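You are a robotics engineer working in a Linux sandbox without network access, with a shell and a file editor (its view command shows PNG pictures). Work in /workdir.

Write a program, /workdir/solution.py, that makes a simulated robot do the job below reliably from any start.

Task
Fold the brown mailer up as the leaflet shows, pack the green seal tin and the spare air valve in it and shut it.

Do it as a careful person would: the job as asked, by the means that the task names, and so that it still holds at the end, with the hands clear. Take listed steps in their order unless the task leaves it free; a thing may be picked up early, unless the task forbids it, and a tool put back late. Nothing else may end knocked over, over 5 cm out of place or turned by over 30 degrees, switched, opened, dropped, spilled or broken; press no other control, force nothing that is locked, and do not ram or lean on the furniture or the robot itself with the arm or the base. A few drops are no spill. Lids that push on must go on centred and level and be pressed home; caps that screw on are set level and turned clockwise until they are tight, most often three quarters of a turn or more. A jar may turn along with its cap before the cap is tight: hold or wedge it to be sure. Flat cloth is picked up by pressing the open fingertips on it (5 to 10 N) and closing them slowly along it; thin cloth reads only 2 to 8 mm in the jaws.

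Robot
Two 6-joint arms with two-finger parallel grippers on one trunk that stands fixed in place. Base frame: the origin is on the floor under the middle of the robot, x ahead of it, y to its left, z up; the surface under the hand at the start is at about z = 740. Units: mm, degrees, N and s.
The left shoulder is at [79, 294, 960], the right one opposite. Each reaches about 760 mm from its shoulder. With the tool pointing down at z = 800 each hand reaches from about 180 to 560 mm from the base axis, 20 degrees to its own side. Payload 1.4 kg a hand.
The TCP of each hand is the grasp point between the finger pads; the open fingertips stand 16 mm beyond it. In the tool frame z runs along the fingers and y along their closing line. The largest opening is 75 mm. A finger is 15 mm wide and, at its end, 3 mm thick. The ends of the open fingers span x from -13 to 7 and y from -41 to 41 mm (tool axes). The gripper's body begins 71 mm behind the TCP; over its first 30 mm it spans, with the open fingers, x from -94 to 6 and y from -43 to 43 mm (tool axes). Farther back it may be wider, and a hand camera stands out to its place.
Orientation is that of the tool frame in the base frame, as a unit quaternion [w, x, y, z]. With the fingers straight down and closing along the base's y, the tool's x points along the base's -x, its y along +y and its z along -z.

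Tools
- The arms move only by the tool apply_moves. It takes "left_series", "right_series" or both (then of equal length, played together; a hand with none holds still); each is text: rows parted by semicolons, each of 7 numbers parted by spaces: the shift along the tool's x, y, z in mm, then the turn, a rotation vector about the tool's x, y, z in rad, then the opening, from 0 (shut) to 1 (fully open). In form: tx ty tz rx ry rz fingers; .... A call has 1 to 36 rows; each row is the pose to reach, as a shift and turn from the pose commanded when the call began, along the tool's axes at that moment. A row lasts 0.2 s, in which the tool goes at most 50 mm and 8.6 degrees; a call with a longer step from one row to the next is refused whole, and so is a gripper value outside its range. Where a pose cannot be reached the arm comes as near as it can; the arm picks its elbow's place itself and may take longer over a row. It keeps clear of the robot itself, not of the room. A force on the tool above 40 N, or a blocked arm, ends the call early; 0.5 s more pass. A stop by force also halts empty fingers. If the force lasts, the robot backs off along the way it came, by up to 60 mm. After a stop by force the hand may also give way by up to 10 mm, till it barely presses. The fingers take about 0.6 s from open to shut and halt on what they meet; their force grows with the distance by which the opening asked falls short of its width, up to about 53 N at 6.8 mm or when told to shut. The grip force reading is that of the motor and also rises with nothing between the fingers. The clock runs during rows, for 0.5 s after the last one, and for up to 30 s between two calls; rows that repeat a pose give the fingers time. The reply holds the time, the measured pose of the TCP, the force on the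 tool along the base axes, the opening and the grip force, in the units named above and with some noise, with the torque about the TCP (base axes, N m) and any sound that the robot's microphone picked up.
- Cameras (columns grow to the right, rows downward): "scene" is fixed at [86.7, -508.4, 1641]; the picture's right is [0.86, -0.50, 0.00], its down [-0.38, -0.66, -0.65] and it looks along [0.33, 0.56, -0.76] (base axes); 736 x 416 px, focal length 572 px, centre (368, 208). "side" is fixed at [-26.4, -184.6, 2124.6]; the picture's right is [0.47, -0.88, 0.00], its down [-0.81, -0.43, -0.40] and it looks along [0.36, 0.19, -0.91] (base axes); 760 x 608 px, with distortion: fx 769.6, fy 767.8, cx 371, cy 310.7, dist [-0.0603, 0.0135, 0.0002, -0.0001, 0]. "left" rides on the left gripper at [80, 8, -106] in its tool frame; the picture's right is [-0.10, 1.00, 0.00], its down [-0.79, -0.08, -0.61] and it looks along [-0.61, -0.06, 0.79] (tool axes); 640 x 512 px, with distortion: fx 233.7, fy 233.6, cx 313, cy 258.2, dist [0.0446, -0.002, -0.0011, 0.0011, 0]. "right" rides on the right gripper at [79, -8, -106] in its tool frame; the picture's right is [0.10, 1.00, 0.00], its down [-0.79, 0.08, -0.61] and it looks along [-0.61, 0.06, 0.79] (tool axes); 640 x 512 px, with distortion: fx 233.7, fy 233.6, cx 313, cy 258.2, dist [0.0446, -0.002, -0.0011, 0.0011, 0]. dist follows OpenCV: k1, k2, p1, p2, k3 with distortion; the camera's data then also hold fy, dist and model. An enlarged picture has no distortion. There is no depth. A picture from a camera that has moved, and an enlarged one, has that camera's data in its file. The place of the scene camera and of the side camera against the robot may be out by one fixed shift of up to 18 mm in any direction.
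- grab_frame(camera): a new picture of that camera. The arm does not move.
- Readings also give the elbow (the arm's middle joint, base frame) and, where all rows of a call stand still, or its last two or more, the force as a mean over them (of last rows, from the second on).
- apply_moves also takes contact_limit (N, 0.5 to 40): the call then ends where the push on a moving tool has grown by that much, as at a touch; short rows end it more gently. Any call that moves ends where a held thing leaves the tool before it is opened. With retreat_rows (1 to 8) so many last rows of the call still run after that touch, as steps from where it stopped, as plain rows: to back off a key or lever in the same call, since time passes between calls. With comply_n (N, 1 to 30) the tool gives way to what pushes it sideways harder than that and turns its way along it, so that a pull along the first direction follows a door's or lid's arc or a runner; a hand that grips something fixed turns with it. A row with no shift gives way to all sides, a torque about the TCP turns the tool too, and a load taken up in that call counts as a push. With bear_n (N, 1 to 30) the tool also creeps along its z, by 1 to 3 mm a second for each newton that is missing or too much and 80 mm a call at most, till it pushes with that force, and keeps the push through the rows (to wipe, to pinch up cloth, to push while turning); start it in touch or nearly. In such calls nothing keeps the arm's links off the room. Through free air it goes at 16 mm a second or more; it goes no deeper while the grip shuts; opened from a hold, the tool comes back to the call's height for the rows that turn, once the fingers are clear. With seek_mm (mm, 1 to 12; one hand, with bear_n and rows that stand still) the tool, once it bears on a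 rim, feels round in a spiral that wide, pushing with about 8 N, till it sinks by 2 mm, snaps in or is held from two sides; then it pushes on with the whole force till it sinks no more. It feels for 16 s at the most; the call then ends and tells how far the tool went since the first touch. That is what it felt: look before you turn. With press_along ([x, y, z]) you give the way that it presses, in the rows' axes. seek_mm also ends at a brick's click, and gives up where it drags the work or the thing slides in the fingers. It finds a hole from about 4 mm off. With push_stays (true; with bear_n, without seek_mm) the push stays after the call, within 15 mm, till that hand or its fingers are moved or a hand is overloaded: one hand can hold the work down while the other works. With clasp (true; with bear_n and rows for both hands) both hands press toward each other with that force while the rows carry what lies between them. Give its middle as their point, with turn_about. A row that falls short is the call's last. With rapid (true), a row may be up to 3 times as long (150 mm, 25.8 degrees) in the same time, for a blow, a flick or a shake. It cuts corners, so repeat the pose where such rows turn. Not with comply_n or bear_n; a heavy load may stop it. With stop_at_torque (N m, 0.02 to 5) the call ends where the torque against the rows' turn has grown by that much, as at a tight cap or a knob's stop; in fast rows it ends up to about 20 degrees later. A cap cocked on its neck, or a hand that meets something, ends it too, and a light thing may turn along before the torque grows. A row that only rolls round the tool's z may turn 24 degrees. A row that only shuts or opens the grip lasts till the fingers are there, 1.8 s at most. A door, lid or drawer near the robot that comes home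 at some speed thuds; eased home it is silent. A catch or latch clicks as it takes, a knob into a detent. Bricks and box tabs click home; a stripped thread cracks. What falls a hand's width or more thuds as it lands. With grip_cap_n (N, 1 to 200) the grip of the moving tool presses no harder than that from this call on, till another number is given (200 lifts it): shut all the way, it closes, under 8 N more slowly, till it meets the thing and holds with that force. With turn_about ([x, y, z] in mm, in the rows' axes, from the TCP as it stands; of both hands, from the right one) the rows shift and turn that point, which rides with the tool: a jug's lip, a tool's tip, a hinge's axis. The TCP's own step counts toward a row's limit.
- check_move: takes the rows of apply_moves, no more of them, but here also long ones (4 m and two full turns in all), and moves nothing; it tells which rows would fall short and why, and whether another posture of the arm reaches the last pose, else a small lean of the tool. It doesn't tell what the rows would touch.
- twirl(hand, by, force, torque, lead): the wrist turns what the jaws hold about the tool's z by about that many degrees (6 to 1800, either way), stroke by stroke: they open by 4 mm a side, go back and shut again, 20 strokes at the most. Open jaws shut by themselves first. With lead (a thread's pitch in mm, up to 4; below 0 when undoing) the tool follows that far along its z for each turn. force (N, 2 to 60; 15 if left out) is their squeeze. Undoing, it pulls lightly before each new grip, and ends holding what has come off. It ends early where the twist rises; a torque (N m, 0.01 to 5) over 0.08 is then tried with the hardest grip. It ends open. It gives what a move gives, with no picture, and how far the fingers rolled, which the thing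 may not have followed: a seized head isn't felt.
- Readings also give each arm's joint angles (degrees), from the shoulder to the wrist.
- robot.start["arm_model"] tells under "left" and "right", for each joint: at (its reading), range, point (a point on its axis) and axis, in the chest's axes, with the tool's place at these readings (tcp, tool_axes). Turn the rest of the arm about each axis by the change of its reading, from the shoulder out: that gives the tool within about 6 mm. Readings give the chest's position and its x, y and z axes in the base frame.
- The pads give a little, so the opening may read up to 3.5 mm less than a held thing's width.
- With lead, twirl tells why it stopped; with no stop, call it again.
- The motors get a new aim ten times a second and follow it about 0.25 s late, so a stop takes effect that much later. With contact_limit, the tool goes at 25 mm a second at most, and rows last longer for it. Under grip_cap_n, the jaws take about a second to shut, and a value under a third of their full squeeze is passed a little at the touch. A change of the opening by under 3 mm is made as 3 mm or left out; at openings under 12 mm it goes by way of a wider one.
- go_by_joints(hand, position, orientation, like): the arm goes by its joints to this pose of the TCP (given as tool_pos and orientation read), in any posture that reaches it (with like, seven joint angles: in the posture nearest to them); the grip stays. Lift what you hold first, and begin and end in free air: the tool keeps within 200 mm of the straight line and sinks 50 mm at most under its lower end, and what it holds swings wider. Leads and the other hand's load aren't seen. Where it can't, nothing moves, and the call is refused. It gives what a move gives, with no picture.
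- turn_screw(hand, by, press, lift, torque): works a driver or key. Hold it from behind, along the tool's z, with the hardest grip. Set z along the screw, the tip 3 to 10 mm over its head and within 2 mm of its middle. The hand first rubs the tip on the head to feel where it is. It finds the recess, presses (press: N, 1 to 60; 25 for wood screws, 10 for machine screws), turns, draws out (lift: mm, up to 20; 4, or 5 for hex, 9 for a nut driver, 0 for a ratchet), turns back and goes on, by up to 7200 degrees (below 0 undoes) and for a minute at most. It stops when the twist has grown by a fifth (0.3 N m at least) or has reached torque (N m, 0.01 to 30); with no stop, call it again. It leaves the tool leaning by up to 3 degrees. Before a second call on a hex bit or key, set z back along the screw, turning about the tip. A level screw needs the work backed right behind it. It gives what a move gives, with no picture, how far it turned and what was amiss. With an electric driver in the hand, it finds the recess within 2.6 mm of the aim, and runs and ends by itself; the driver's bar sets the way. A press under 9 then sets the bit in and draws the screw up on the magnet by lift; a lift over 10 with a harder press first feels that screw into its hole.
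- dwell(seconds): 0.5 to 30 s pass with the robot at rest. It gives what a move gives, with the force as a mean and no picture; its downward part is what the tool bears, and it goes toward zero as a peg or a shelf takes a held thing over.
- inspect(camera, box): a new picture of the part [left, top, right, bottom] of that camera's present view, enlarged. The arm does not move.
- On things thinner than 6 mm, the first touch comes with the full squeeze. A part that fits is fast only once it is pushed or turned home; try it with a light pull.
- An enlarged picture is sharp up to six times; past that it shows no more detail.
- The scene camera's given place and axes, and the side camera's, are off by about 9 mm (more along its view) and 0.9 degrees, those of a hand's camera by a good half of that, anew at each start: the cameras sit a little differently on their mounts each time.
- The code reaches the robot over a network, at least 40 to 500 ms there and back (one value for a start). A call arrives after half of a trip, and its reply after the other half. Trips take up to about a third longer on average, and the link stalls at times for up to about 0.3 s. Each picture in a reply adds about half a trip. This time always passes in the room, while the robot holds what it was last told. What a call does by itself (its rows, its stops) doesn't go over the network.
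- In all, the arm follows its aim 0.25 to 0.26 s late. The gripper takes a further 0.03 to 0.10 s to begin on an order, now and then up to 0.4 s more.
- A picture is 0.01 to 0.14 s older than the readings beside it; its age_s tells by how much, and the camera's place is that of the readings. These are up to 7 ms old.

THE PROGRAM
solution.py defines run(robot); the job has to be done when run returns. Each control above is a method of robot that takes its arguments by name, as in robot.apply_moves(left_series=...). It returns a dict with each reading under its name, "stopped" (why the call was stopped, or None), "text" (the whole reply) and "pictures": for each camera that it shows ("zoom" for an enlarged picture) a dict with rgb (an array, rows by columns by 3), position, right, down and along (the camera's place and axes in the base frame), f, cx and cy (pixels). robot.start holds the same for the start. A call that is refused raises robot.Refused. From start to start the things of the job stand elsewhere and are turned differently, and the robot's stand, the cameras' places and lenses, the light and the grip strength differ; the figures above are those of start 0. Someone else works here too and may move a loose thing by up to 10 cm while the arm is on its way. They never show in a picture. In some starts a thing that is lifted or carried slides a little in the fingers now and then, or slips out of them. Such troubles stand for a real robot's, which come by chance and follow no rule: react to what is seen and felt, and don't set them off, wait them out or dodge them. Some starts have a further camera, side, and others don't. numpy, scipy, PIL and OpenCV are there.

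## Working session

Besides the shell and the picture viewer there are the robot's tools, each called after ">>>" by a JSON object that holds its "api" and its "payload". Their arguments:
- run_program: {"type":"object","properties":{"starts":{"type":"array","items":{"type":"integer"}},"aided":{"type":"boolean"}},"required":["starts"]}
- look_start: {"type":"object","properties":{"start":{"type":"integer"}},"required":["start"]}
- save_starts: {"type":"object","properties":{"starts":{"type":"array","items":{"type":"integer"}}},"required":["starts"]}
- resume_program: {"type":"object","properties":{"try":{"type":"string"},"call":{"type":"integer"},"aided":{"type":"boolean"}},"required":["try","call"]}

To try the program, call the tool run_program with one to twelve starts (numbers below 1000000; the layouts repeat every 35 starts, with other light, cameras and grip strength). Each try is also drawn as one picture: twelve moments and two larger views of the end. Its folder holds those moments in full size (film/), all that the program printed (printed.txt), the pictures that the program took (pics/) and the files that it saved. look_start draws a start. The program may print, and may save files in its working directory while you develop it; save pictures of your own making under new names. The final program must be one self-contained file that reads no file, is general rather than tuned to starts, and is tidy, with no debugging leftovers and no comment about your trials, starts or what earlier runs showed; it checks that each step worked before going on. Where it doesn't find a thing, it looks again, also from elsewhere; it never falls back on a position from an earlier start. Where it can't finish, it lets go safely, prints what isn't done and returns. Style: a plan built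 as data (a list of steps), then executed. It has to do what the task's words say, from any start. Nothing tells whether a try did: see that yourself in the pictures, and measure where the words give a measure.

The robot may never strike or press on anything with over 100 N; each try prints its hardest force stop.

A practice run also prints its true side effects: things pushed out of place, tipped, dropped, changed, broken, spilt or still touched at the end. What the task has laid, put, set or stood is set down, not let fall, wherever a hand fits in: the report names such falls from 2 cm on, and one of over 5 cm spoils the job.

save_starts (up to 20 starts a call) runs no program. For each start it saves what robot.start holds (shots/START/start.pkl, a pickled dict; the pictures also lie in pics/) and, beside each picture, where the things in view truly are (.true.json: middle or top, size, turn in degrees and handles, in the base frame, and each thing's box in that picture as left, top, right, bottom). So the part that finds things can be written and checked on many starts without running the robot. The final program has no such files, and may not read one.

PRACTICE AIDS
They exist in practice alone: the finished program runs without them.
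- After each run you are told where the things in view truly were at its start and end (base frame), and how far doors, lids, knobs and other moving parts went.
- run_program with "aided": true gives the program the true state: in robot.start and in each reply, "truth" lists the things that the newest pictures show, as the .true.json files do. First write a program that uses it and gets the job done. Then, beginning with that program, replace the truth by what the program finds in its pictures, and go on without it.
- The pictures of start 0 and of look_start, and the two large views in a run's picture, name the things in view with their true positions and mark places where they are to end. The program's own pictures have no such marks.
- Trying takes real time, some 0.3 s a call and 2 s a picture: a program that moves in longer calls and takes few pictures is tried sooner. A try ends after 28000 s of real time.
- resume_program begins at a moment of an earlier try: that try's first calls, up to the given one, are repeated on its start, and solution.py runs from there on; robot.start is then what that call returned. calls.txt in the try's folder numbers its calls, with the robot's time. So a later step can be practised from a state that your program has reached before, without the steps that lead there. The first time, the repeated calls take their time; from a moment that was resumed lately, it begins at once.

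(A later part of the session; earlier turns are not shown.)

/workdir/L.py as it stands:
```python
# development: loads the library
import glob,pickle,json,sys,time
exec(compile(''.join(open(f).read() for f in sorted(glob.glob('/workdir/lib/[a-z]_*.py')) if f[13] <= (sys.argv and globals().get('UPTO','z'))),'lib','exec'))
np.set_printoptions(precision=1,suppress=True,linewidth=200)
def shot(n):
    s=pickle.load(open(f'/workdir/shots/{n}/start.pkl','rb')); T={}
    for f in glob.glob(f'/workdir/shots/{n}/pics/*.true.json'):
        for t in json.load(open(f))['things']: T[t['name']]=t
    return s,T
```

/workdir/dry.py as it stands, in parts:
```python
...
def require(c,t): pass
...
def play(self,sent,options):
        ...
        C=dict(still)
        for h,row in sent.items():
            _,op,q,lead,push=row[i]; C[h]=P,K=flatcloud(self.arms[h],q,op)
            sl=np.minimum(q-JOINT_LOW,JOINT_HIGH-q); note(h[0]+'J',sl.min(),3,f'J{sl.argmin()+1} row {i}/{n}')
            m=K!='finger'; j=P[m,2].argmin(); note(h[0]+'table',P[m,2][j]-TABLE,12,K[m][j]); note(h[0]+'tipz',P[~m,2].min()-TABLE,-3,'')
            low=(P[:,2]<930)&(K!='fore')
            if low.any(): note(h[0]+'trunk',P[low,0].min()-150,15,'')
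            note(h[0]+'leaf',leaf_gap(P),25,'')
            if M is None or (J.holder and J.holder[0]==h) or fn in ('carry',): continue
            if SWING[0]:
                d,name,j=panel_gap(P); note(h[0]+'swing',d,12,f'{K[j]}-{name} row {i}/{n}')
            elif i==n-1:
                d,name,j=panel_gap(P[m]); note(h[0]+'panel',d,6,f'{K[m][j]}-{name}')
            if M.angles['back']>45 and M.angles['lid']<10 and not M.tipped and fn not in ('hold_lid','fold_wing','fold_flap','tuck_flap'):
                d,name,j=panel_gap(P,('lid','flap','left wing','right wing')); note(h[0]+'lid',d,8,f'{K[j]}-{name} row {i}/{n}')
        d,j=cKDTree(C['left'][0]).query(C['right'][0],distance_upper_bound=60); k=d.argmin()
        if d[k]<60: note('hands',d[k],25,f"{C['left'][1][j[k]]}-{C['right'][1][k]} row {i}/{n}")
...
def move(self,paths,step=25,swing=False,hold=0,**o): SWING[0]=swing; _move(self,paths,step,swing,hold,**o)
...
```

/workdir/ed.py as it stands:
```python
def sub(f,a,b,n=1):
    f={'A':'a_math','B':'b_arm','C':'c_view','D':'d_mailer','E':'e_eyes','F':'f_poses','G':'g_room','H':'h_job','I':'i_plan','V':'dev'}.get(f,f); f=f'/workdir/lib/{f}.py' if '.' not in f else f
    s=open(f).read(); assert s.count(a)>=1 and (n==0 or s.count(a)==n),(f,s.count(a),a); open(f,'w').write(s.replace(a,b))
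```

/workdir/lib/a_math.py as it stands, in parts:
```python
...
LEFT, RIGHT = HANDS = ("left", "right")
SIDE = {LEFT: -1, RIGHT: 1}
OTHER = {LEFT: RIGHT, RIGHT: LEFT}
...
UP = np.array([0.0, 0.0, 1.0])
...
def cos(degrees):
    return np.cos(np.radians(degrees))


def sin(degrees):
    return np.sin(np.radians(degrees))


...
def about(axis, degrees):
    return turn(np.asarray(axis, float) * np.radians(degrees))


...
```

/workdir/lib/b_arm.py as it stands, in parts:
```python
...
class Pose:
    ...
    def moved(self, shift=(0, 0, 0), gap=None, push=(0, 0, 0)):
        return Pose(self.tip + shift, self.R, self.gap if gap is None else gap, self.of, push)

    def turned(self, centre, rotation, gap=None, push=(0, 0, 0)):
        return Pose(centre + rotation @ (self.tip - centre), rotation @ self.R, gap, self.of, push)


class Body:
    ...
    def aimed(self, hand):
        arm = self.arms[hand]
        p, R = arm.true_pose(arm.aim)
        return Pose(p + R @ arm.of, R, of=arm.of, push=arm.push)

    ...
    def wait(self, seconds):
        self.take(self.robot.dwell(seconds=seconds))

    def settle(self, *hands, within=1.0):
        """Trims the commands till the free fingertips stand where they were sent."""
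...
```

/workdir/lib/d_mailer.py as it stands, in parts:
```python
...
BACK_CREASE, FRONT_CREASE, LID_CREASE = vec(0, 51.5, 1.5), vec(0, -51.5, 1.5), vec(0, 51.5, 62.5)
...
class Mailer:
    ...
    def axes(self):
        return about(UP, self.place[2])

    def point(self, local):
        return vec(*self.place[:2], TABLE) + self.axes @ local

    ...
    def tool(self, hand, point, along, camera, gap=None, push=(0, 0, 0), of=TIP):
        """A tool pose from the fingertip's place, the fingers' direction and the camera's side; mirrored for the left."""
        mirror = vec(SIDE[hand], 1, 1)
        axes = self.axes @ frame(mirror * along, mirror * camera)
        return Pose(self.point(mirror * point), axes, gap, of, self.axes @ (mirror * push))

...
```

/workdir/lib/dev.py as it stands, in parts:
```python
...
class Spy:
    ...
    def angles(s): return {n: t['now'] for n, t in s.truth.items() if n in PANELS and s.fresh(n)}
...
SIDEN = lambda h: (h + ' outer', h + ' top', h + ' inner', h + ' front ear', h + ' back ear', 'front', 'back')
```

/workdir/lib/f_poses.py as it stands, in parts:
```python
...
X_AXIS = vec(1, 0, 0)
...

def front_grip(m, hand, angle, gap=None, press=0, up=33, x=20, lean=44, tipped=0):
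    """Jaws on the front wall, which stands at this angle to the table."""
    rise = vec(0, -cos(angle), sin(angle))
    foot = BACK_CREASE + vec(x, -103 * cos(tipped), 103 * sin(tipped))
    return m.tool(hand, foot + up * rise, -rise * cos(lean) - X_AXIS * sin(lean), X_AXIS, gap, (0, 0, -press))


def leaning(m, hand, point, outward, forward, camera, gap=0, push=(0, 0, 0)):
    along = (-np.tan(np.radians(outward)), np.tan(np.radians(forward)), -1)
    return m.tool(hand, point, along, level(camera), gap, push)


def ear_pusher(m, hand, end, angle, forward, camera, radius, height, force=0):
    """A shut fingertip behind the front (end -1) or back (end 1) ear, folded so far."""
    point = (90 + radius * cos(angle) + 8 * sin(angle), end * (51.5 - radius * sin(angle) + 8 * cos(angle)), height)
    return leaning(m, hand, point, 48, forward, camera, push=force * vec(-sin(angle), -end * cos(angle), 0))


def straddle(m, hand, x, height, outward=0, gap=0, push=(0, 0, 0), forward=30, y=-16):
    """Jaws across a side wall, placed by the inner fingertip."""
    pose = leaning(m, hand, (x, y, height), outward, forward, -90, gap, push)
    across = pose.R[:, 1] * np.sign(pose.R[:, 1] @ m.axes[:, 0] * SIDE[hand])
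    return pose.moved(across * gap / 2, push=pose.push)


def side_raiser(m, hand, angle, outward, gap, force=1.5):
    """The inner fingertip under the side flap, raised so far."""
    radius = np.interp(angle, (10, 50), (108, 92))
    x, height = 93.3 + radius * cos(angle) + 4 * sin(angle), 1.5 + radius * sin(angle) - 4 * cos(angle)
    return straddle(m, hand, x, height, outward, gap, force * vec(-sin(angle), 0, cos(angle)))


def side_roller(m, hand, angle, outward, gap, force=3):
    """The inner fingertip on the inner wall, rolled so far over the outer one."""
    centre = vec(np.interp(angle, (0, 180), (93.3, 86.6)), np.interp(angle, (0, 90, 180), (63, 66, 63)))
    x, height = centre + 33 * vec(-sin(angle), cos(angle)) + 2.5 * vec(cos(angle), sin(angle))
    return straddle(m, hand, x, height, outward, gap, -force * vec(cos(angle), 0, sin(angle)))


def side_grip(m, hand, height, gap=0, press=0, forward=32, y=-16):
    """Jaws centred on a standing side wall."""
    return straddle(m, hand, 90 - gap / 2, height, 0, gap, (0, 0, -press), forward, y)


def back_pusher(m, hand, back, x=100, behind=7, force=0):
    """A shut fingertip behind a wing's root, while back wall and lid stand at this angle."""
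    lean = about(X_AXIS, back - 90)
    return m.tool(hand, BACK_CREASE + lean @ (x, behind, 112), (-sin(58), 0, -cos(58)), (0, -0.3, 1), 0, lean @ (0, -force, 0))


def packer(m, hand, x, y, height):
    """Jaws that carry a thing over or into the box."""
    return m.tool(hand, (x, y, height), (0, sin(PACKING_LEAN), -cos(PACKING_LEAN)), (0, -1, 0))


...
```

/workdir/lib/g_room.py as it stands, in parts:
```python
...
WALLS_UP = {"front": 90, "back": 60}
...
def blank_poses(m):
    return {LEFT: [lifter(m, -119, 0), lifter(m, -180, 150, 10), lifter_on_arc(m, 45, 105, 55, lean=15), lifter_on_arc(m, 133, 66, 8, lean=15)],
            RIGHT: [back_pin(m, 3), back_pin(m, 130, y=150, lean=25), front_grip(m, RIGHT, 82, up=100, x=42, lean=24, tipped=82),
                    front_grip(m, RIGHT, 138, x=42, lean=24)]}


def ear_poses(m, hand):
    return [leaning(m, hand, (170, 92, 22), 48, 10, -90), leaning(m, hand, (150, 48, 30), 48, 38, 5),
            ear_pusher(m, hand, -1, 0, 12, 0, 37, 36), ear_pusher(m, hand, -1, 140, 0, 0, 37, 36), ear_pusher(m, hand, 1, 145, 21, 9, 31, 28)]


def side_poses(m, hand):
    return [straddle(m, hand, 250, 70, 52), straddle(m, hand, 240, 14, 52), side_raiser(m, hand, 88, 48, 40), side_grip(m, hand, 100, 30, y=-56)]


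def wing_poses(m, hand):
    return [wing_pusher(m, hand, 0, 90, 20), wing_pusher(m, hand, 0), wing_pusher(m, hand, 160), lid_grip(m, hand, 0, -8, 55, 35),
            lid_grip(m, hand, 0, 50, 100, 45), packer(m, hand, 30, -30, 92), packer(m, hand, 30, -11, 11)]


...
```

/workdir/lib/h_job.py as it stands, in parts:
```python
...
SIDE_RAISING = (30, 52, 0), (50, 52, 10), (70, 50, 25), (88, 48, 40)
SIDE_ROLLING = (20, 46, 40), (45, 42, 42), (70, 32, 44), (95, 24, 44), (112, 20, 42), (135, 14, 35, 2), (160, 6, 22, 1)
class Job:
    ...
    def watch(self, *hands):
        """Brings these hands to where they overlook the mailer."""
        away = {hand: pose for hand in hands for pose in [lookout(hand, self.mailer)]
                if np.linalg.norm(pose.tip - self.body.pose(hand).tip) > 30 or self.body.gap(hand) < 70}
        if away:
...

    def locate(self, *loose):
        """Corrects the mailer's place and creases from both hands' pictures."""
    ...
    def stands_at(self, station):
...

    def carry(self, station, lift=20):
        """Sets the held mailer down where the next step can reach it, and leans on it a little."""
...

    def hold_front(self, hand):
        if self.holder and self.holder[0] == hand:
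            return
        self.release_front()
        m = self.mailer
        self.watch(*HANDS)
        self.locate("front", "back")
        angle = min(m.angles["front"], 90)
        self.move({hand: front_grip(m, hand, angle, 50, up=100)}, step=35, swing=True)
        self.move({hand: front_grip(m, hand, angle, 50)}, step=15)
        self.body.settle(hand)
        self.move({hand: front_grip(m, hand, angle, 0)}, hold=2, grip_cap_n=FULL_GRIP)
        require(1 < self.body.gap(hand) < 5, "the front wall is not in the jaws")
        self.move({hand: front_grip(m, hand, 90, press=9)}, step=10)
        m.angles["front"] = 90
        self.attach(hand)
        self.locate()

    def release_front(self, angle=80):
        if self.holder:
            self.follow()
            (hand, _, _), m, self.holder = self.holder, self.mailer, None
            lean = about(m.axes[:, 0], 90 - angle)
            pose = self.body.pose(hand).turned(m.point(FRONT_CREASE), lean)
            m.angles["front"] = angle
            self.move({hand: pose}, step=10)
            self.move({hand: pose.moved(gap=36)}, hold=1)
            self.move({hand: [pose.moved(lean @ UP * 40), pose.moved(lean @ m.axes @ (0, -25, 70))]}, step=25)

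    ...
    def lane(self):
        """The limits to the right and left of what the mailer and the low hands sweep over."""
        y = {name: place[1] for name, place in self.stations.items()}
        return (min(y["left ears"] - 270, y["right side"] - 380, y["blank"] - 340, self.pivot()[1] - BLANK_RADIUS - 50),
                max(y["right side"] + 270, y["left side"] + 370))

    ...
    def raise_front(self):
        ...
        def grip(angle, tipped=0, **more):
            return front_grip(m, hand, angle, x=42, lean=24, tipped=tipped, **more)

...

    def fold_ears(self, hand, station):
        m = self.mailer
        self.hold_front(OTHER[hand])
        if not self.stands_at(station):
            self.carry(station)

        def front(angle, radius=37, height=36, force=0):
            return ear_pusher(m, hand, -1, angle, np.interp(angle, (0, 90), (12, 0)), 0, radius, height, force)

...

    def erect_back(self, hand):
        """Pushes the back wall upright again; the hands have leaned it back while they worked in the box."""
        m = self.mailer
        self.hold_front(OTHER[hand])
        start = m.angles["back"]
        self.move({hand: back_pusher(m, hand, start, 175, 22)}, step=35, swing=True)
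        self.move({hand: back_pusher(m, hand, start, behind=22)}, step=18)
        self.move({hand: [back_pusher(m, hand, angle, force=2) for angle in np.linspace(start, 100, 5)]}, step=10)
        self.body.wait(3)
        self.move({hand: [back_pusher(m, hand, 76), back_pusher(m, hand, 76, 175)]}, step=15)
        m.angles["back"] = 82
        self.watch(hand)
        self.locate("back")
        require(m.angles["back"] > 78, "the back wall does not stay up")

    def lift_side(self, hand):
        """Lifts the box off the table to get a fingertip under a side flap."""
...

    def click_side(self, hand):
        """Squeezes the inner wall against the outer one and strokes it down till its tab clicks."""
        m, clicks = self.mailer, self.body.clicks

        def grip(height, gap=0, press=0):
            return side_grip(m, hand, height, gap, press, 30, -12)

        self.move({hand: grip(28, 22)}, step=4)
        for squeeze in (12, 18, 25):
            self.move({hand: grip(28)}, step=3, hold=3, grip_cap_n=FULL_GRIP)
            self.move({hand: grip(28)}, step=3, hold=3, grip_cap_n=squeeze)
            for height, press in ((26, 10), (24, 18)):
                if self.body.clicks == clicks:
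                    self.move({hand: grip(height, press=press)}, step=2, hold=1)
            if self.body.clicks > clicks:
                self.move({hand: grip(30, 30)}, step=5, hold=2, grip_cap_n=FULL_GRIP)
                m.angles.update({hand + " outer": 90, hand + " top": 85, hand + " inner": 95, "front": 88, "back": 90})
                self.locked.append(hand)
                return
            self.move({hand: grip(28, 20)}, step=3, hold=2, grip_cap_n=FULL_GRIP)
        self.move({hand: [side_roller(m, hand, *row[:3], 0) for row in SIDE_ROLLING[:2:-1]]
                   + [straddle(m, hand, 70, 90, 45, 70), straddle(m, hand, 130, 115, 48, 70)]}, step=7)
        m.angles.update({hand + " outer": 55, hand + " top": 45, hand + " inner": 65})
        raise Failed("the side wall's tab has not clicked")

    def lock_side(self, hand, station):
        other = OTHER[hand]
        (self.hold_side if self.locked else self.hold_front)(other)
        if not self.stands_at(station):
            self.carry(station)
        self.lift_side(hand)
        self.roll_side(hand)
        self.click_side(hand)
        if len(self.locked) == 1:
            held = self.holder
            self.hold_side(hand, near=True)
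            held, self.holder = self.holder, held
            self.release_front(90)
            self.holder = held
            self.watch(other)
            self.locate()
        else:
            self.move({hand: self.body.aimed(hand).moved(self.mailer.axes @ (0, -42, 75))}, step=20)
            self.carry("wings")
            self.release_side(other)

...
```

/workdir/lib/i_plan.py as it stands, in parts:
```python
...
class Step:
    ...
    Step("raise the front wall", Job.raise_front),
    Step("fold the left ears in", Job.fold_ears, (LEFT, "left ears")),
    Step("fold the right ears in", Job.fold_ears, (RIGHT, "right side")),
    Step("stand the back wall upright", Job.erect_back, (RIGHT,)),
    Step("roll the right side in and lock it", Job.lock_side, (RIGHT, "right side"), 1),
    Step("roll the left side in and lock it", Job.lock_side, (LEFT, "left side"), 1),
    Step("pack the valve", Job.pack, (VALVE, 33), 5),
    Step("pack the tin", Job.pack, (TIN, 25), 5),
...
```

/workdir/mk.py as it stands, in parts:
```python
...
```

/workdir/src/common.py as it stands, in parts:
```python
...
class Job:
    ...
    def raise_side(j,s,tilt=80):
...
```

```bash
cd /workdir; cat t4.py; cat > /tmp/e.py <<'E'
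from ed import sub
s=open('lib/f_poses.py').read()
a=s.index('def back_pusher'); b=s.index('def packer')
s=s[:a]+'''def back_pusher(m, hand, back, x=88, behind=10, force=0):
    """A shut fingertip behind the lid's edge, while back wall and lid stand at this angle."""
    lean = about(X_AXIS, back - 90)
    return leaning(m, hand, BACK_CREASE + lean @ (x, behind, 100), 48, np.interp(back, (66, 95), (-14, 0)), -90, push=lean @ (0, -force, 0))


'''+s[b:]
open('lib/f_poses.py','w').write(s)
s=open('lib/g_room.py').read()
a=s.index('    "left ears"'); b=s.index('    "wings"')
s=s[:a]+'''    "left ears": ((415, -140, -90), 80, WALLS_UP, lambda m: {LEFT: ear_poses(m, LEFT), RIGHT: [front_grip(m, RIGHT, 90)]}),
    "right side": ((415, -5, -90), 80, WALLS_UP,
                   lambda m: {RIGHT: ear_poses(m, RIGHT) + side_poses(m, RIGHT), LEFT: [front_grip(m, LEFT, 90), side_grip(m, LEFT, 36)]}),
    "left side": ((420, -110, -88), 80, WALLS_UP,
                  lambda m: {LEFT: side_poses(m, LEFT) + [back_pusher(m, LEFT, 66, 165, 25)], RIGHT: [front_grip(m, RIGHT, 90)]}),
'''+s[b:]
s=s.replace(", x=42, lean=24, tipped=82",", tipped=82").replace("138, x=42, lean=24)","138)")
open('lib/g_room.py','w').write(s)
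sub('F','def front_grip(m, hand, angle, gap=None, press=0, up=33, x=20, lean=44, tipped=0):\n    """Jaws on the front wall, which stands at this angle to the table."""\n',
 'def front_grip(m, hand, angle, gap=None, press=0, up=33, tipped=0):\n    """Jaws on the front wall, which stands at this angle to the table."""\n    x, lean = (42, 24) if hand == RIGHT else (20, 44)\n')
sub('H',"front_grip(m, hand, angle, x=42, lean=24, tipped=tipped, **more)","front_grip(m, hand, angle, tipped=tipped, **more)")
s=open('lib/h_job.py').read()
a=s.index('    def erect_back'); b=s.index('    def click_side')
s=s[:a]+'''    def raise_side(self, hand, station):
        """Lifts the box to get under a side flap, and creases the flap so that it stays half up.

        The front wall leans out meanwhile, or the flap would jam under its ear."""
        m, other = self.mailer, OTHER[hand]
        self.hold_front(other)
        if not self.stands_at(station):
            self.carry(station)
        held = self.body.aimed(other)

        def holding(front, height=0, press=0):
            return held.turned(m.point(FRONT_CREASE), about(m.axes[:, 0], 90 - front)).moved(height * UP, push=(0, 0, -press))

        self.move({hand: straddle(m, hand, 250, 70, 52), other: holding(100, 36)}, step=30, swing=True)
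        self.move({hand: straddle(m, hand, 240, 12, 52)}, step=15)
        self.body.settle(hand)
        self.move({hand: straddle(m, hand, 200, 12, 52)}, step=10)
        self.move({hand: side_raiser(m, hand, 11, 52, 0, 1), other: holding(80, 10)}, step=7)
        self.move({hand: side_raiser(m, hand, 15, 52, 0, 1), other: holding(78, press=5)}, step=3)
        self.move({hand: [side_raiser(m, hand, *row) for row in SIDE_RAISING]}, step=10)
        self.move({other: holding(90, press=7)}, step=5, hold=4)
        self.move({hand: [side_raiser(m, hand, 60, 52, 10, 0), side_raiser(m, hand, 35, 52, 0, 0), straddle(m, hand, 255, 70, 52)]}, step=15)
        self.move({hand: straddle(m, hand, 250, 160, 45, y=-35)}, step=30)
        m.angles.update({hand + " outer": 42, hand + " top": 1, hand + " inner": 1})
        self.watch(hand)
        self.locate(hand + " outer", "back")
        require(m.angles[hand + " outer"] > 25, "the side flap does not stay up")

    def erect_back(self, hand):
        """Pushes the back wall upright again; the hands have leaned it back while they worked in the box."""
        m = self.mailer
        self.hold_front(OTHER[hand])
        start = m.angles["back"]
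        self.move({hand: back_pusher(m, hand, start, 165, 25).moved(30 * UP)}, step=35, swing=True)
        self.move({hand: back_pusher(m, hand, start, behind=25)}, step=18)
        self.move({hand: [back_pusher(m, hand, angle, force=2) for angle in np.linspace(start, 99, 5)]}, step=10)
        self.body.wait(3)
        self.move({hand: [back_pusher(m, hand, 76), back_pusher(m, hand, 76, 165).moved(30 * UP)]}, step=15)
        m.angles["back"] = 80
        self.watch(hand)
        self.locate("back")
        require(m.angles["back"] > 77, "the back wall does not stay up")

    def roll_side(self, hand):
        """Pushes the outer wall upright and rolls the inner wall over the ears and down."""
        m = self.mailer
        start = m.angles[hand + " outer"] - 16
        self.move({hand: straddle(m, hand, 250, 160, 45, y=-35)}, step=35, swing=True)
        self.move({hand: [straddle(m, hand, 255, 65, 52), side_raiser(m, hand, start, 52, 0, 0)]}, step=18)
        self.move({hand: [side_raiser(m, hand, *row) for row in SIDE_RAISING if row[0] > start]}, step=10)
        self.move({hand: [side_roller(m, hand, *row) for row in SIDE_ROLLING[:4]]}, step=7)
        m.angles.update({hand + " outer": 89, hand + " top": 70, hand + " inner": 30, hand + " front ear": 89, hand + " back ear": 89})
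        self.locate()
        self.move({hand: [side_roller(m, hand, *row) for row in SIDE_ROLLING[4:]]}, step=4)

'''+s[b:]
sub_a=s.index('        self.lift_side(hand)\n'); s=s.replace('        self.lift_side(hand)\n','')
open('lib/h_job.py','w').write(s)
s=open('lib/i_plan.py').read()
a=s.index('    Step("stand the back wall upright"'); b=s.index('    Step("pack the valve"')
s=s[:a]+'''    Step("raise the right side", Job.raise_side, (RIGHT, "right side"), 1),
    Step("raise the left side", Job.raise_side, (LEFT, "left side"), 1),
    Step("stand the back wall upright", Job.erect_back, (LEFT,)),
    Step("roll the left side in and lock it", Job.lock_side, (LEFT, "left side"), 1),
    Step("roll the right side in and lock it", Job.lock_side, (RIGHT, "right side"), 1),
'''+s[b:]
open('lib/i_plan.py','w').write(s)
E
python3 /tmp/e.py; python3 dry.py 8 13 17 8 2>&1 | cut -c1-170; python3 t4.py 2>&1 | cut -c1-200
```

```text
from L import *
arms={h:Arm(h) for h in HANDS}
for e,x,y,f in ((150,435,130,-9),(156,500,126,5),(189,474,172,-3),(166,489,229,15),(181,473,226,9),(192,538,102,-1),(246,602,177,14),(249,590,249,0),(297,620,130,0),(345,684,220,3)):
    R=Room(arms,e,vec(x,y,TABLE),f); t0=time.time(); out=[]
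    for n in STATIONS:
        p=R.station(n); out.append(f'{p.round().astype(int)}{R.spare(n,p).min():.0f}')
    print((e,x,y,f),*out,f'{time.time()-t0:.1f}')
layout 17 edge 249.0 {'tin': (array([373., 213.]), -3.0), 'valve': (array([ 382., -257.]), 108.0)} (array([633., 244., 740.]), -6)
   10 erect_back:1498 llid 8 finger-left wing row 4/5
   10 erect_back:1499 llid -1 finger-left wing row 7/10
   10 erect_back:1501 llid -1 finger-left wing row 4/9
   11 roll_side:1513<lock_side:1549 lpanel 0 carriage-left inner
   11 roll_side:1514<lock_side:1549 hands 23 carriage-finger row 8/9
   11 roll_side:1517<lock_side:1549 hands 23 carriage-finger row 1/8
   11 click_side:1526<lock_side:1550 hands 24 body-finger row 1/2
   11 click_side:1528<lock_side:1550 hands 24 body-finger row 1/4
   11 click_side:1529<lock_side:1550 hands 24 body-finger row 1/4
   11 click_side:1532<lock_side:1550 hands 25 body-carriage row 1/4
   11 click_side:1534<lock_side:1550 hands 24 carriage-carriage row 1/4
   11 hold_side:1130<lock_side:1553 hands 19 carriage-carriage row 0/1
   11 hold_side:1132<lock_side:1553 hands 24 body-finger row 1/4
   11 hold_side:1134<lock_side:1553 hands 24 body-finger row 1/2
   11 release_front:1117<lock_side:1555 hands 24 body-finger row 1/2
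   11 release_front:1118<lock_side:1555 hands 24 body-finger row 1/2
   11 release_front:1119<lock_side:1555 hands 1 j5-body row 3/4
   11 watch:979<lock_side:1557 hands 12 j5-carriage row 0/7
   12 roll_side:1513<lock_side:1549 rpanel 0 carriage-right inner
   12 roll_side:1514<lock_side:1549 rlid 8 carriage-flap row 6/9
   12 click_side:1526<lock_side:1550 rlid 8 finger-lid row 1/2
   12 click_side:1528<lock_side:1550 rlid 8 finger-lid row 1/4
   12 click_side:1529<lock_side:1550 rlid 8 finger-lid row 1/4
   12 click_side:1532<lock_side:1550 rlid 8 finger-right wing row 3/4
   12 click_side:1534<lock_side:1550 rlid 8 finger-right wing row 1/4
   time 415
layout 8 edge 150.0 {'tin': (array([231., 227.]), -59.0), 'valve': (array([ 278., -334.]), -161.0)} (array([435., 130., 740.]), -9)
   10 erect_back:1497 lleaf 21 
   10 erect_back:1498 llid -0 finger-left wing row 4/5; lJ -6 J3 row 4/5; lpanel 6 carriage-left wing
   10 erect_back:1499 lJ -6 J3 row 1/10; llid -1 finger-left wing row 7/10
   10 erect_back:1501 llid -1 finger-left wing row 4/9
   11 roll_side:1513<lock_side:1549 lpanel 0 carriage-left inner
   11 roll_side:1514<lock_side:1549 hands 23 carriage-finger row 8/9
   11 roll_side:1517<lock_side:1549 hands 23 carriage-finger row 1/8
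   11 click_side:1526<lock_side:1550 hands 24 body-finger row 1/2
   11 click_side:1528<lock_side:1550 hands 24 body-finger row 1/4
   11 click_side:1529<lock_side:1550 hands 24 body-finger row 1/4
   11 click_side:1532<lock_side:1550 hands 25 body-carriage row 1/4
   11 click_side:1534<lock_side:1550 hands 24 carriage-carriage row 1/4
   11 hold_side:1130<lock_side:1553 hands 19 carriage-carriage row 0/1
   11 hold_side:1132<lock_side:1553 hands 24 body-finger row 1/4
   11 hold_side:1134<lock_side:1553 hands 24 body-finger row 1/2
   11 release_front:1117<lock_side:1555 hands 24 body-finger row 1/2
   11 release_front:1118<lock_side:1555 hands 24 body-finger row 1/2
   11 release_front:1119<lock_side:1555 hands 1 j5-body row 3/4
   11 watch:979<lock_side:1557 hands 1 j5-carriage row 0/7
   12 roll_side:1513<lock_side:1549 rpanel 0 carriage-right inner
   12 roll_side:1514<lock_side:1549 rlid 8 carriage-flap row 6/9
   12 click_side:1526<lock_side:1550 rlid 8 finger-lid row 1/2
   12 click_side:1528<lock_side:1550 rlid 8 finger-lid row 1/4
   12 click_side:1529<lock_side:1550 rlid 8 finger-lid row 1/4
   12 click_side:1532<lock_side:1550 rlid 8 finger-right wing row 3/4
   12 click_side:1534<lock_side:1550 rlid 8 finger-right wing row 1/4
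   12 release_side:1141<lock_side:1562 ltrunk -20 
   time 432
(150, 435, 130, -9) [385 -58 189]39 [ 392 -260  -89]39 [372 -13 -78]35 [ 385 -254  -86]17 [366  35 -79]39 [ 437  -24 -111]40 0.8
(156, 500, 126, 5) [410 -45 183]47 [ 406 -224  -89]39 [409  -7 -89]40 [ 404 -229  -83]34 [383  25 -81]39 [ 437  -19 -110]40 0.8
(189, 474, 172, -3) [410 -45 183]47 [ 411 -205  -92]40 [403  -7 -87]40 [ 417 -217  -82]38 [382  28 -81]40 [ 437  -17 -109]40 0.7
(166, 489, 229, 15) [410 -45 183]47 [ 415 -140  -90]53 [414  -7 -90]40 [ 414 -126  -84]40 [368  28 -80]39 [ 437  -17 -109]40 0.6
(181, 473, 226, 9) [410 -45 183]47 [ 415 -140  -90]41 [411  -6 -86]40 [ 415 -142  -84]40 [369  40 -78]39 [ 437  -17 -109]40 0.6
(192, 538, 102, -1) [410 -45 183]47 [ 409 -231  -89]40 [415  -5 -90]57 [ 377 -222  -88]16 [410  -5 -87]40 [ 437  -19 -110]40 0.6
(246, 602, 177, 14) [410 -45 183]47 [ 415 -140  -90]52 [415  -5 -90]57 [ 411 -125  -84]40 [415  -5 -89]50 [ 437  -17 -109]40 0.4
(249, 590, 249, 0) [410 -45 183]47 [ 415 -140  -90]94 [415  -5 -90]57 [ 420 -110  -83]40 [415  -5 -89]57 [ 437  -17 -109]40 0.4
(297, 620, 130, 0) [410 -45 183]47 [ 415 -140  -90]43 [415  -5 -90]57 [ 420 -110  -83]40 [415  -5 -89]57 [ 437  -17 -109]40 0.4
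(345, 684, 220, 3) [430 -35 183]40 [ 425 -140  -90]40 [425  -5 -90]40 [ 425 -109  -83]40 [425  -5 -89]40 [ 437  -17 -109]40 0.5
```

```bash
cd /workdir; cat > /tmp/e.py <<'E'
from ed import sub
s=open('lib/g_room.py').read()
a=s.index('    "left ears"'); b=s.index('    "wings"')
s=s[:a]+'''    "left": ((415, -130, -89), 80, WALLS_UP, lambda m: {LEFT: side_poses(m, LEFT), RIGHT: holding_poses(m, RIGHT)}),
    "right": ((415, -5, -90), 80, WALLS_UP,
              lambda m: {RIGHT: side_poses(m, RIGHT) + [back_pusher(m, RIGHT, 66, behind=25)], LEFT: holding_poses(m, LEFT)[:1]}),
'''+s[b:]
a=s.index('def ear_poses'); b=s.index('def wing_poses')
s=s[:a]+'''def holding_poses(m, hand):
    return [front_grip(m, hand, 90), front_grip(m, hand, 78), side_grip(m, hand, 36)]


def side_poses(m, hand):
    return [leaning(m, hand, (170, 92, 22), 48, 10, -90), leaning(m, hand, (150, 48, 30), 48, 38, 5),
            ear_pusher(m, hand, -1, 0, 12, 0, 37, 36), ear_pusher(m, hand, -1, 140, 0, 0, 37, 36), ear_pusher(m, hand, 1, 145, 21, 9, 31, 28),
            straddle(m, hand, 250, 70, 52), straddle(m, hand, 240, 14, 52), side_raiser(m, hand, 88, 48, 40), side_grip(m, hand, 100, 30, y=-56)]


'''+s[b:]
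s=s.replace("holding_poses(m, LEFT)[:1]","holding_poses(m, LEFT)[:2]")
open('lib/g_room.py','w').write(s)
sub('F','    x, lean = (42, 24) if hand == RIGHT else (20, 44)\n','    x, lean = 40, 24\n')
sub('H','"left ears"','"left"',0); sub('H','"right side"','"right"',0); sub('H','"left side"','"left"',0)
sub('H','min(y["left"] - 270, y["right"] - 380','min(y["left"] - 270, y["right"] - 380')
sub('H',"pose.moved(lean @ m.axes @ (0, -25, 70))","pose.moved(lean @ m.axes @ (30 * SIDE[hand], -25, 80))")
s=open('lib/i_plan.py').read()
a=s.index('    Step("fold the left ears in"'); b=s.index('    Step("pack the valve"')
s=s[:a]+'''    Step("fold the left ears in", Job.fold_ears, (LEFT,)),
    Step("crease the left side", Job.crease_side, (LEFT,), 1),
    Step("fold the right ears in", Job.fold_ears, (RIGHT,)),
    Step("crease the right side", Job.crease_side, (RIGHT,), 1),
    Step("stand the back wall upright", Job.erect_back, (RIGHT,)),
    Step("roll the right side in and lock it", Job.lock_side, (RIGHT,), 1),
    Step("roll the left side in and lock it", Job.lock_side, (LEFT,), 1),
'''+s[b:]
open('lib/i_plan.py','w').write(s)
sub('H','def raise_side(self, hand, station):','def crease_side(self, hand):')
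sub('H','def fold_ears(self, hand, station):','def fold_ears(self, hand):')
sub('H','def lock_side(self, hand, station):','def lock_side(self, hand):')
sub('H','''        if not self.stands_at(station):
            self.carry(station)
''','''        if not self.stands_at(hand):
            self.carry(hand)
''',3)
sub('G','    "left": (','    LEFT: ('); sub('G','    "right": (','    RIGHT: (')
sub('G','''              lambda m: {RIGHT: side_poses''','''            lambda m: {RIGHT: side_poses''')
sub('H','y["left"]','y[LEFT]',0); sub('H','y["right"]','y[RIGHT]',0); sub('H','self.carry("left", 30)','self.carry(LEFT, 30)')
E
python3 /tmp/e.py; sed -i 's/if M is None or (J.holder and J.holder\[0\]==h) or fn in/if M is not None and J.holder and J.holder[0]==h and not J.locked and i==n-1 and fn not in ("carry","crease_side"):\n                d,name,j=panel_gap(P,(h+" outer",h+" inner")); note(h[0]+"flap",d,10,f"{K[j]}-{name}")\n            if M is None or (J.holder and J.holder[0]==h) or fn in/' dry.py; python3 dry.py 6 13 17 8 2>&1 | grep -v "click_side.*lid 8" | cut -c1-170; python3 t4.py 2>&1 | cut -c1-200
```

```text
layout 17 edge 249.0 {'tin': (array([373., 213.]), -3.0), 'valve': (array([ 382., -257.]), 108.0)} (array([633., 244., 740.]), -6)
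   6 fold_ears:1451 lpanel 3 carriage-left wing; llid 3 carriage-left wing row 21/22
   6 fold_ears:1452 llid 5 carriage-left wing row 1/8
   6 fold_ears:1454 hands 21 finger-carriage row 34/35
   8 fold_ears:1451 rpanel 4 body-right wing; rlid 4 body-right wing row 21/22
   8 fold_ears:1452 rlid 7 body-right wing row 1/8
   8 fold_ears:1454 hands 21 carriage-finger row 34/35
   10 erect_back:1497 rlid 8 finger-right wing row 4/5
   10 erect_back:1498 rlid -1 finger-right wing row 7/10
   10 erect_back:1500 rlid -1 finger-right wing row 2/9
   11 roll_side:1512<lock_side:1548 rpanel 0 carriage-right inner
   11 roll_side:1513<lock_side:1548 hands 21 finger-carriage row 8/9
   11 roll_side:1516<lock_side:1548 hands 21 finger-carriage row 1/8
   11 click_side:1525<lock_side:1549 hands 22 finger-body row 1/2
   11 click_side:1527<lock_side:1549 hands 22 finger-body row 1/4
   11 click_side:1528<lock_side:1549 hands 22 finger-body row 1/4
   11 click_side:1531<lock_side:1549 hands 23 carriage-body row 1/4
   11 click_side:1533<lock_side:1549 hands 22 finger-body row 1/4
   11 hold_side:1129<lock_side:1552 hands 17 carriage-carriage row 0/1
   11 hold_side:1131<lock_side:1552 hands 22 finger-body row 1/4
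   11 hold_side:1133<lock_side:1552 hands 22 finger-body row 1/2
   11 release_front:1116<lock_side:1554 hands 22 finger-body row 1/2
   11 release_front:1117<lock_side:1554 hands 22 finger-body row 1/2
   11 release_front:1118<lock_side:1554 hands 17 body-j5 row 2/5
   12 roll_side:1512<lock_side:1548 lpanel 0 carriage-left inner
   12 roll_side:1513<lock_side:1548 llid 8 carriage-flap row 6/9
   time 401
layout 8 edge 150.0 {'tin': (array([231., 227.]), -59.0), 'valve': (array([ 278., -334.]), -161.0)} (array([435., 130., 740.]), -9)
   6 fold_ears:1451 lpanel 3 carriage-left wing; llid 3 carriage-left wing row 21/22
   6 fold_ears:1452 llid 5 carriage-left wing row 1/8
   6 fold_ears:1454 hands 21 finger-carriage row 34/35
   8 hold_front:1104<fold_ears:1431 lJ -6 J3 row 1/2
   8 carry:1075<fold_ears:1433 lJ -6 J3 row 0/19
   8 fold_ears:1451 rpanel 4 body-right wing; rlid 4 body-right wing row 21/22
   8 fold_ears:1452 rlid 7 body-right wing row 1/8
   8 fold_ears:1454 hands 24 carriage-finger row 34/35
   10 erect_back:1497 rlid 8 finger-right wing row 4/5
   10 erect_back:1498 rlid -1 finger-right wing row 7/10
   10 erect_back:1500 rlid -1 finger-right wing row 2/9
   11 roll_side:1512<lock_side:1548 rpanel 0 carriage-right inner
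   11 roll_side:1513<lock_side:1548 hands 24 finger-carriage row 8/9
   11 roll_side:1516<lock_side:1548 hands 23 finger-carriage row 1/8
   11 click_side:1525<lock_side:1549 hands 17 j5-j5 row 1/2
   11 click_side:1527<lock_side:1549 hands 17 j5-j5 row 1/4
   11 click_side:1528<lock_side:1549 hands 17 j5-j5 row 1/4
   11 click_side:1531<lock_side:1549 hands 17 j5-j5 row 1/4
   11 click_side:1533<lock_side:1549 hands 17 j5-j5 row 1/4
   11 hold_side:1129<lock_side:1552 hands 20 carriage-carriage row 0/1
   11 hold_side:1131<lock_side:1552 hands 20 j5-j5 row 1/4
   11 hold_side:1133<lock_side:1552 hands 20 j5-j5 row 1/2
   11 release_front:1116<lock_side:1554 hands 20 j5-j5 row 1/2
   11 release_front:1117<lock_side:1554 hands 20 j5-j5 row 1/2
   11 release_front:1118<lock_side:1554 hands 25 finger-body row 0/5
   12 roll_side:1512<lock_side:1548 lpanel 0 carriage-left inner
   12 roll_side:1513<lock_side:1548 llid 8 carriage-flap row 6/9
   time 420
(150, 435, 130, -9) [379 -63 186]40 [ 393 -261  -89]34 [366  -3 -88]12 [366  35 -79]39 [ 437  -24 -111]40 0.7
(156, 500, 126, 5) [410 -45 183]47 [ 410 -226  -89]39 [399 -11 -95]35 [383  25 -81]39 [ 437  -19 -110]40 0.6
(189, 474, 172, -3) [410 -45 183]47 [ 405 -203  -88]40 [391   6 -93]29 [382  28 -81]40 [ 437  -17 -109]40 0.7
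(166, 489, 229, 15) [410 -45 183]47 [ 415 -130  -89]44 [406 -14 -96]40 [368  28 -80]39 [ 437  -17 -109]40 0.6
(181, 473, 226, 9) [410 -45 183]47 [ 413 -147  -88]40 [406 -23 -96]40 [369  40 -78]39 [ 437  -17 -109]40 0.7
(192, 538, 102, -1) [410 -45 183]47 [ 411 -230  -88]39 [406  -4 -96]40 [410  -5 -87]40 [ 437  -19 -110]40 0.6
(246, 602, 177, 14) [410 -45 183]47 [ 415 -130  -89]46 [406  -4 -96]40 [415  -5 -89]50 [ 437  -17 -109]40 0.4
(249, 590, 249, 0) [410 -45 183]47 [ 415 -130  -89]56 [406  -4 -96]40 [415  -5 -89]57 [ 437  -17 -109]40 0.4
(297, 620, 130, 0) [410 -45 183]47 [ 415 -130  -89]46 [407  -4 -96]40 [415  -5 -89]57 [ 437  -17 -109]40 0.4
(345, 684, 220, 3) [430 -35 183]40 [ 425 -130  -89]40 [425  -5 -90]-15 [425  -5 -89]40 [ 437  -17 -109]40 0.4
```

```bash
cd /workdir; cat > /tmp/e.py <<'E'
from ed import sub
s=open('lib/f_poses.py').read()
a=s.index('def back_pusher'); b=s.index('def packer')
s=s[:a]+'''def back_pusher(m, hand, back, x=74, behind=7, force=0):
    """A shut fingertip behind the lid's edge, while back wall and lid stand at this angle."""
    lean = about(X_AXIS, back - 90)
    return m.tool(hand, BACK_CREASE + lean @ (x, behind, 146), (-sin(52), 0, -cos(52)), (0, -0.3, 1), 0, lean @ (0, -force, 0))


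'''+s[b:]
open('lib/f_poses.py','w').write(s)
sub('H',"back_pusher(m, hand, start, 165, 25).moved(30 * UP)","back_pusher(m, hand, start, 160, 25)")
sub('H',"back_pusher(m, hand, 76, 165).moved(30 * UP)","back_pusher(m, hand, 76, 160)")
sub('H',"[back_pusher(m, hand, angle, force=2) for angle in np.linspace(start, 99, 5)]","[back_pusher(m, hand, angle, force=1) for angle in np.linspace(start, 97, 5)]")
sub('H','''        self.hold_front(OTHER[hand])
        if not self.stands_at(hand):
            self.carry(hand)

        def front''','''        self.present(hand)

        def front''')
sub('H','''        self.hold_front(other)
        if not self.stands_at(hand):
            self.carry(hand)
''','''        self.present(hand)
''')
sub('H','''        (self.hold_side if self.locked else self.hold_front)(other)
        if not self.stands_at(hand):
            self.carry(hand)
''','''        self.present(hand)
''')
sub('H','''        self.hold_front(OTHER[hand])
        start =''','''        self.present(hand)
        start =''')
sub('H','''    def hold_front(self, hand):''','''    def present(self, hand):
        """Has the other hand hold the box where this one can work on its own side."""
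        if self.holder and not self.stands_at(hand):
            self.carry(hand)
        (self.hold_side if OTHER[hand] in self.locked else self.hold_front)(OTHER[hand])
        if not self.stands_at(hand):
            self.carry(hand)

    def hold_front(self, hand):''')
E
python3 /tmp/e.py;  python3 dry.py 6 13 17 8 2>&1 | grep -v "click_side\|hold_side\|release_f" | cut -c1-170; python3 t4.py 2>&1 | cut -c1-200
```

```text
layout 17 edge 249.0 {'tin': (array([373., 213.]), -3.0), 'valve': (array([ 382., -257.]), 108.0)} (array([633., 244., 740.]), -6)
   6 fold_ears:1457 lpanel 3 carriage-left wing; llid 3 carriage-left wing row 21/22
   6 fold_ears:1458 llid 5 carriage-left wing row 1/8
   6 fold_ears:1460 hands 21 finger-carriage row 34/35
   8 fold_ears:1457 rpanel 4 body-right wing; rlid 4 body-right wing row 21/22
   8 fold_ears:1458 rlid 7 body-right wing row 1/8
   8 fold_ears:1460 hands 21 carriage-finger row 34/35
   10 erect_back:1502 rlid -1 finger-right wing row 3/10
   10 erect_back:1504 rlid -1 finger-right wing row 5/10
   11 roll_side:1516<lock_side:1550 rpanel 0 carriage-right inner
   11 roll_side:1517<lock_side:1550 hands 21 finger-carriage row 8/9
   11 roll_side:1520<lock_side:1550 hands 21 finger-carriage row 1/8
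   12 roll_side:1516<lock_side:1550 lpanel 0 carriage-left inner
   12 roll_side:1517<lock_side:1550 llid 8 carriage-flap row 6/9
   time 405
layout 8 edge 150.0 {'tin': (array([231., 227.]), -59.0), 'valve': (array([ 278., -334.]), -161.0)} (array([435., 130., 740.]), -9)
   6 fold_ears:1457 lpanel 3 carriage-left wing; llid 3 carriage-left wing row 21/22
   6 fold_ears:1458 llid 5 carriage-left wing row 1/8
   6 fold_ears:1460 hands 21 finger-carriage row 34/35
   8 fold_ears:1457 rpanel 4 body-right wing; rlid 4 body-right wing row 21/22
   8 fold_ears:1458 rlid 7 body-right wing row 1/8
   8 fold_ears:1460 hands 21 carriage-finger row 34/35
   10 erect_back:1500 rJ -6 J4 row 20/21
   10 erect_back:1501 rJ 1 J4 row 0/5
   10 erect_back:1502 rlid -1 finger-right wing row 3/10
   10 erect_back:1504 rlid -1 finger-right wing row 5/10
   11 roll_side:1516<lock_side:1550 rpanel 0 carriage-right inner
   11 roll_side:1517<lock_side:1550 hands 21 finger-carriage row 8/9
   11 roll_side:1520<lock_side:1550 hands 21 finger-carriage row 1/8
   12 roll_side:1516<lock_side:1550 lpanel 0 carriage-left inner
   12 roll_side:1517<lock_side:1550 llid 8 carriage-flap row 6/9
   time 423
(150, 435, 130, -9) [379 -63 186]40 [ 393 -261  -89]34 [370 -19 -79]34 [366  35 -79]39 [ 437  -24 -111]40 0.7
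(156, 500, 126, 5) [410 -45 183]47 [ 410 -226  -89]39 [409  -7 -89]40 [383  25 -81]39 [ 437  -19 -110]40 0.5
(189, 474, 172, -3) [410 -45 183]47 [ 405 -203  -88]40 [403  -7 -87]40 [382  28 -81]40 [ 437  -17 -109]40 0.6
(166, 489, 229, 15) [410 -45 183]47 [ 415 -130  -89]44 [414  -7 -90]40 [368  28 -80]39 [ 437  -17 -109]40 0.5
(181, 473, 226, 9) [410 -45 183]47 [ 413 -147  -88]40 [412 -22 -89]40 [369  40 -78]39 [ 437  -17 -109]40 0.6
(192, 538, 102, -1) [410 -45 183]47 [ 411 -230  -88]39 [415  -5 -90]57 [410  -5 -87]40 [ 437  -19 -110]40 0.5
(246, 602, 177, 14) [410 -45 183]47 [ 415 -130  -89]46 [415  -5 -90]57 [415  -5 -89]50 [ 437  -17 -109]40 0.3
(249, 590, 249, 0) [410 -45 183]47 [ 415 -130  -89]56 [415  -5 -90]57 [415  -5 -89]57 [ 437  -17 -109]40 0.3
(297, 620, 130, 0) [410 -45 183]47 [ 415 -130  -89]46 [415  -5 -90]57 [415  -5 -89]57 [ 437  -17 -109]40 0.3
(345, 684, 220, 3) [430 -35 183]40 [ 425 -130  -89]40 [425  -5 -90]40 [425  -5 -89]40 [ 437  -17 -109]40 0.4
```

```bash
cd /workdir; python3 - <<'E'
from ed import sub
sub('G',"[back_pusher(m, RIGHT, 66, behind=25)]","[back_pusher(m, RIGHT, 66, x, 25) for x in (74, 150)]")
sub('H',"back_pusher(m, hand, start, 160, 25)","back_pusher(m, hand, start, 150, 25)")
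sub('H',"back_pusher(m, hand, 76, 160)","back_pusher(m, hand, 76, 150)")
E
python3 t4.py | head -3; cat > x/tr.py <<'E'
TRACE={'roll_side','click_side'}; TRACE_PIC='left'; TRACE_NAMES=(*SIDEN(RIGHT)[:3],*SIDEN(LEFT)[:3],'front','back')
E
python3 mk.py first=6 last=13 crutch=1 ck=075_start17,075_start2,075_start4 extra=x/tr.py
```

```text
(150, 435, 130, -9) [379 -63 186]40 [ 393 -261  -89]34 [368   8 -82]24 [366  35 -79]39 [ 437  -24 -111]40 0.6
(156, 500, 126, 5) [410 -45 183]47 [ 410 -226  -89]39 [408  -6 -89]40 [383  25 -81]39 [ 437  -19 -110]40 0.6
(189, 474, 172, -3) [410 -45 183]47 [ 405 -203  -88]40 [398 -17 -89]40 [382  28 -81]40 [ 437  -17 -109]40 0.7
resume 075_start17 call 185
resume 075_start2 call 169
resume 075_start4 call 175
```

>>> {"api": "resume_program", "payload": {"try": "075_start17", "call": 185, "aided": true}}

```text
start 17: the program ran to its end; ended at 548 s after 104 calls; force stops 1, the hardest at 40 N; side effects: none; picture: runs/081_start17/film.png
truly, at the start (base frame, mm): brown mailer middle [478.0, 32.0, 741.0], turned -171.0 degrees; green seal tin middle [373.0, 213.0, 748.0], turned -3.0 degrees; brown mailer inside top [479.0, 28.0, 743.0], turned -171.0 degrees; spare air valve middle [382.0, -257.0, 749.0], turned 108.0 degrees; brown mailer right front ear middle [355.0, 95.0, 741.0], turned to -0.0 degrees (shut 90.0, open 0.0); brown mailer right lid wing middle [400.0, -144.0, 741.0], turned to 0.0 degrees (shut 90.0, open 0.0); brown mailer right back ear middle [379.0, -64.0, 741.0], turned to 0.0 degrees (shut 90.0, open 0.0); brown mailer front wall middle [466.0, 113.0, 741.0], turned to 0.0 degrees (shut 90.0, open 0.0); brown mailer right inner wall middle [290.0, 3.0, 741.0], turned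 to -0.0 degrees (shut 90.0, open 0.0); brown mailer right wall top middle [322.0, 8.0, 741.0], turned to -0.0 degrees (shut 90.0, open 0.0); brown mailer right outer wall middle [356.0, 13.0, 741.0], turned to -0.0 degrees (shut 90.0, open 0.0); brown mailer lid middle [503.0, -128.0, 741.0], turned to -0.0 degrees (shut 90.0, open 0.0); brown mailer back wall middle [491.0, -49.0, 741.0], turned to -0.0 degrees (shut 90.0, open 0.0); brown mailer tuck flap middle [515.0, -204.0, 741.0], turned to -0.0 degrees (shut 90.0, open 0.0); brown mailer left front ear middle [577.0, 129.0, 741.0], turned to -0.0 degrees (shut 90.0, open 0.0); brown mailer left outer wall middle [601.0, 51.0, 741.0], turned to -0.0 degrees (shut 90.0, open 0.0)
truly, at the end (base frame, mm): brown mailer middle [420.0, -13.0, 741.0], turned -92.0 degrees; green seal tin middle [393.0, 300.0, 748.0], turned -5.0 degrees; brown mailer inside top [424.0, -13.0, 743.0], turned -92.0 degrees; spare air valve middle [378.0, -429.0, 749.0], turned 178.0 degrees; brown mailer right inner wall middle [417.0, -118.0, 808.0], turned to 71.8 degrees (shut 90.0, open 0.0); brown mailer right front ear middle [383.0, -106.0, 774.0], turned to 79.5 degrees (shut 90.0, open 0.0); brown mailer right wall top middle [416.0, -145.0, 793.0], turned to 32.4 degrees (shut 90.0, open 0.0); brown mailer left front ear middle [389.0, 81.0, 774.0], turned to 81.2 degrees (shut 90.0, open 0.0); brown mailer right outer wall middle [417.0, -125.0, 765.0], turned to 51.2 degrees (shut 90.0, open 0.0); brown mailer front wall middle [364.0, -11.0, 771.0], turned to 81.4 degrees (shut 90.0, open 0.0); brown mailer right back ear middle [454.0, -109.0, 775.0], turned to 76.5 degrees (shut 90.0, open 0.0); brown mailer right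 lid wing middle [492.0, -120.0, 850.0], turned to 0.1 degrees (shut 90.0, open 0.0); brown mailer left back ear middle [460.0, 80.0, 775.0], turned to 78.5 degrees (shut 90.0, open 0.0); brown mailer left outer wall middle [424.0, 106.0, 758.0], turned to 31.9 degrees (shut 90.0, open 0.0); brown mailer left wall top middle [425.0, 135.0, 776.0], turned to 1.2 degrees (shut 90.0, open 0.0); brown mailer left lid wing middle [499.0, 89.0, 850.0], turned to 0.1 degrees (shut 90.0, open 0.0)
truly, parts that move: brown mailer right front ear turns from 90 (shut) to 0 (open) degrees: -0 at the start, -3.8 to 132.2 on the way, 79.5 at the end; brown mailer right lid wing turns from 90 (shut) to 0 (open) degrees: 0 at the start, 0 to 0.1 on the way, 0.1 at the end; brown mailer right back ear turns from 90 (shut) to 0 (open) degrees: 0 at the start, -0.1 to 134.4 on the way, 76.5 at the end; brown mailer front wall turns from 90 (shut) to 0 (open) degrees: 0 at the start, -2.9 to 137.5 on the way, 81.4 at the end; brown mailer right inner wall turns from 90 (shut) to 0 (open) degrees: -0 at the start, -0.1 to 121.8 on the way, 71.8 at the end; brown mailer right wall top turns from 90 (shut) to 0 (open) degrees: -0 at the start, -0.1 to 58.4 on the way, 32.4 at the end; brown mailer right outer wall turns from 90 (shut) to 0 (open) degrees: -0 at the start, -1.8 to 90.4 on the way, 51.2 at the end; brown mailer lid turns from 90 (shut) to 0 (open) degrees: -0 at the start, -1 to 9.6 on the way, 1.4 at the end
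roll the right side in and lock it: stopped in row 3 (right hand): the force on the tool passed its limit at 40 N (the readings are from after the stop); the commanded pose is now the measured one
NOT DONE 11 roll the right side in and lock it
```

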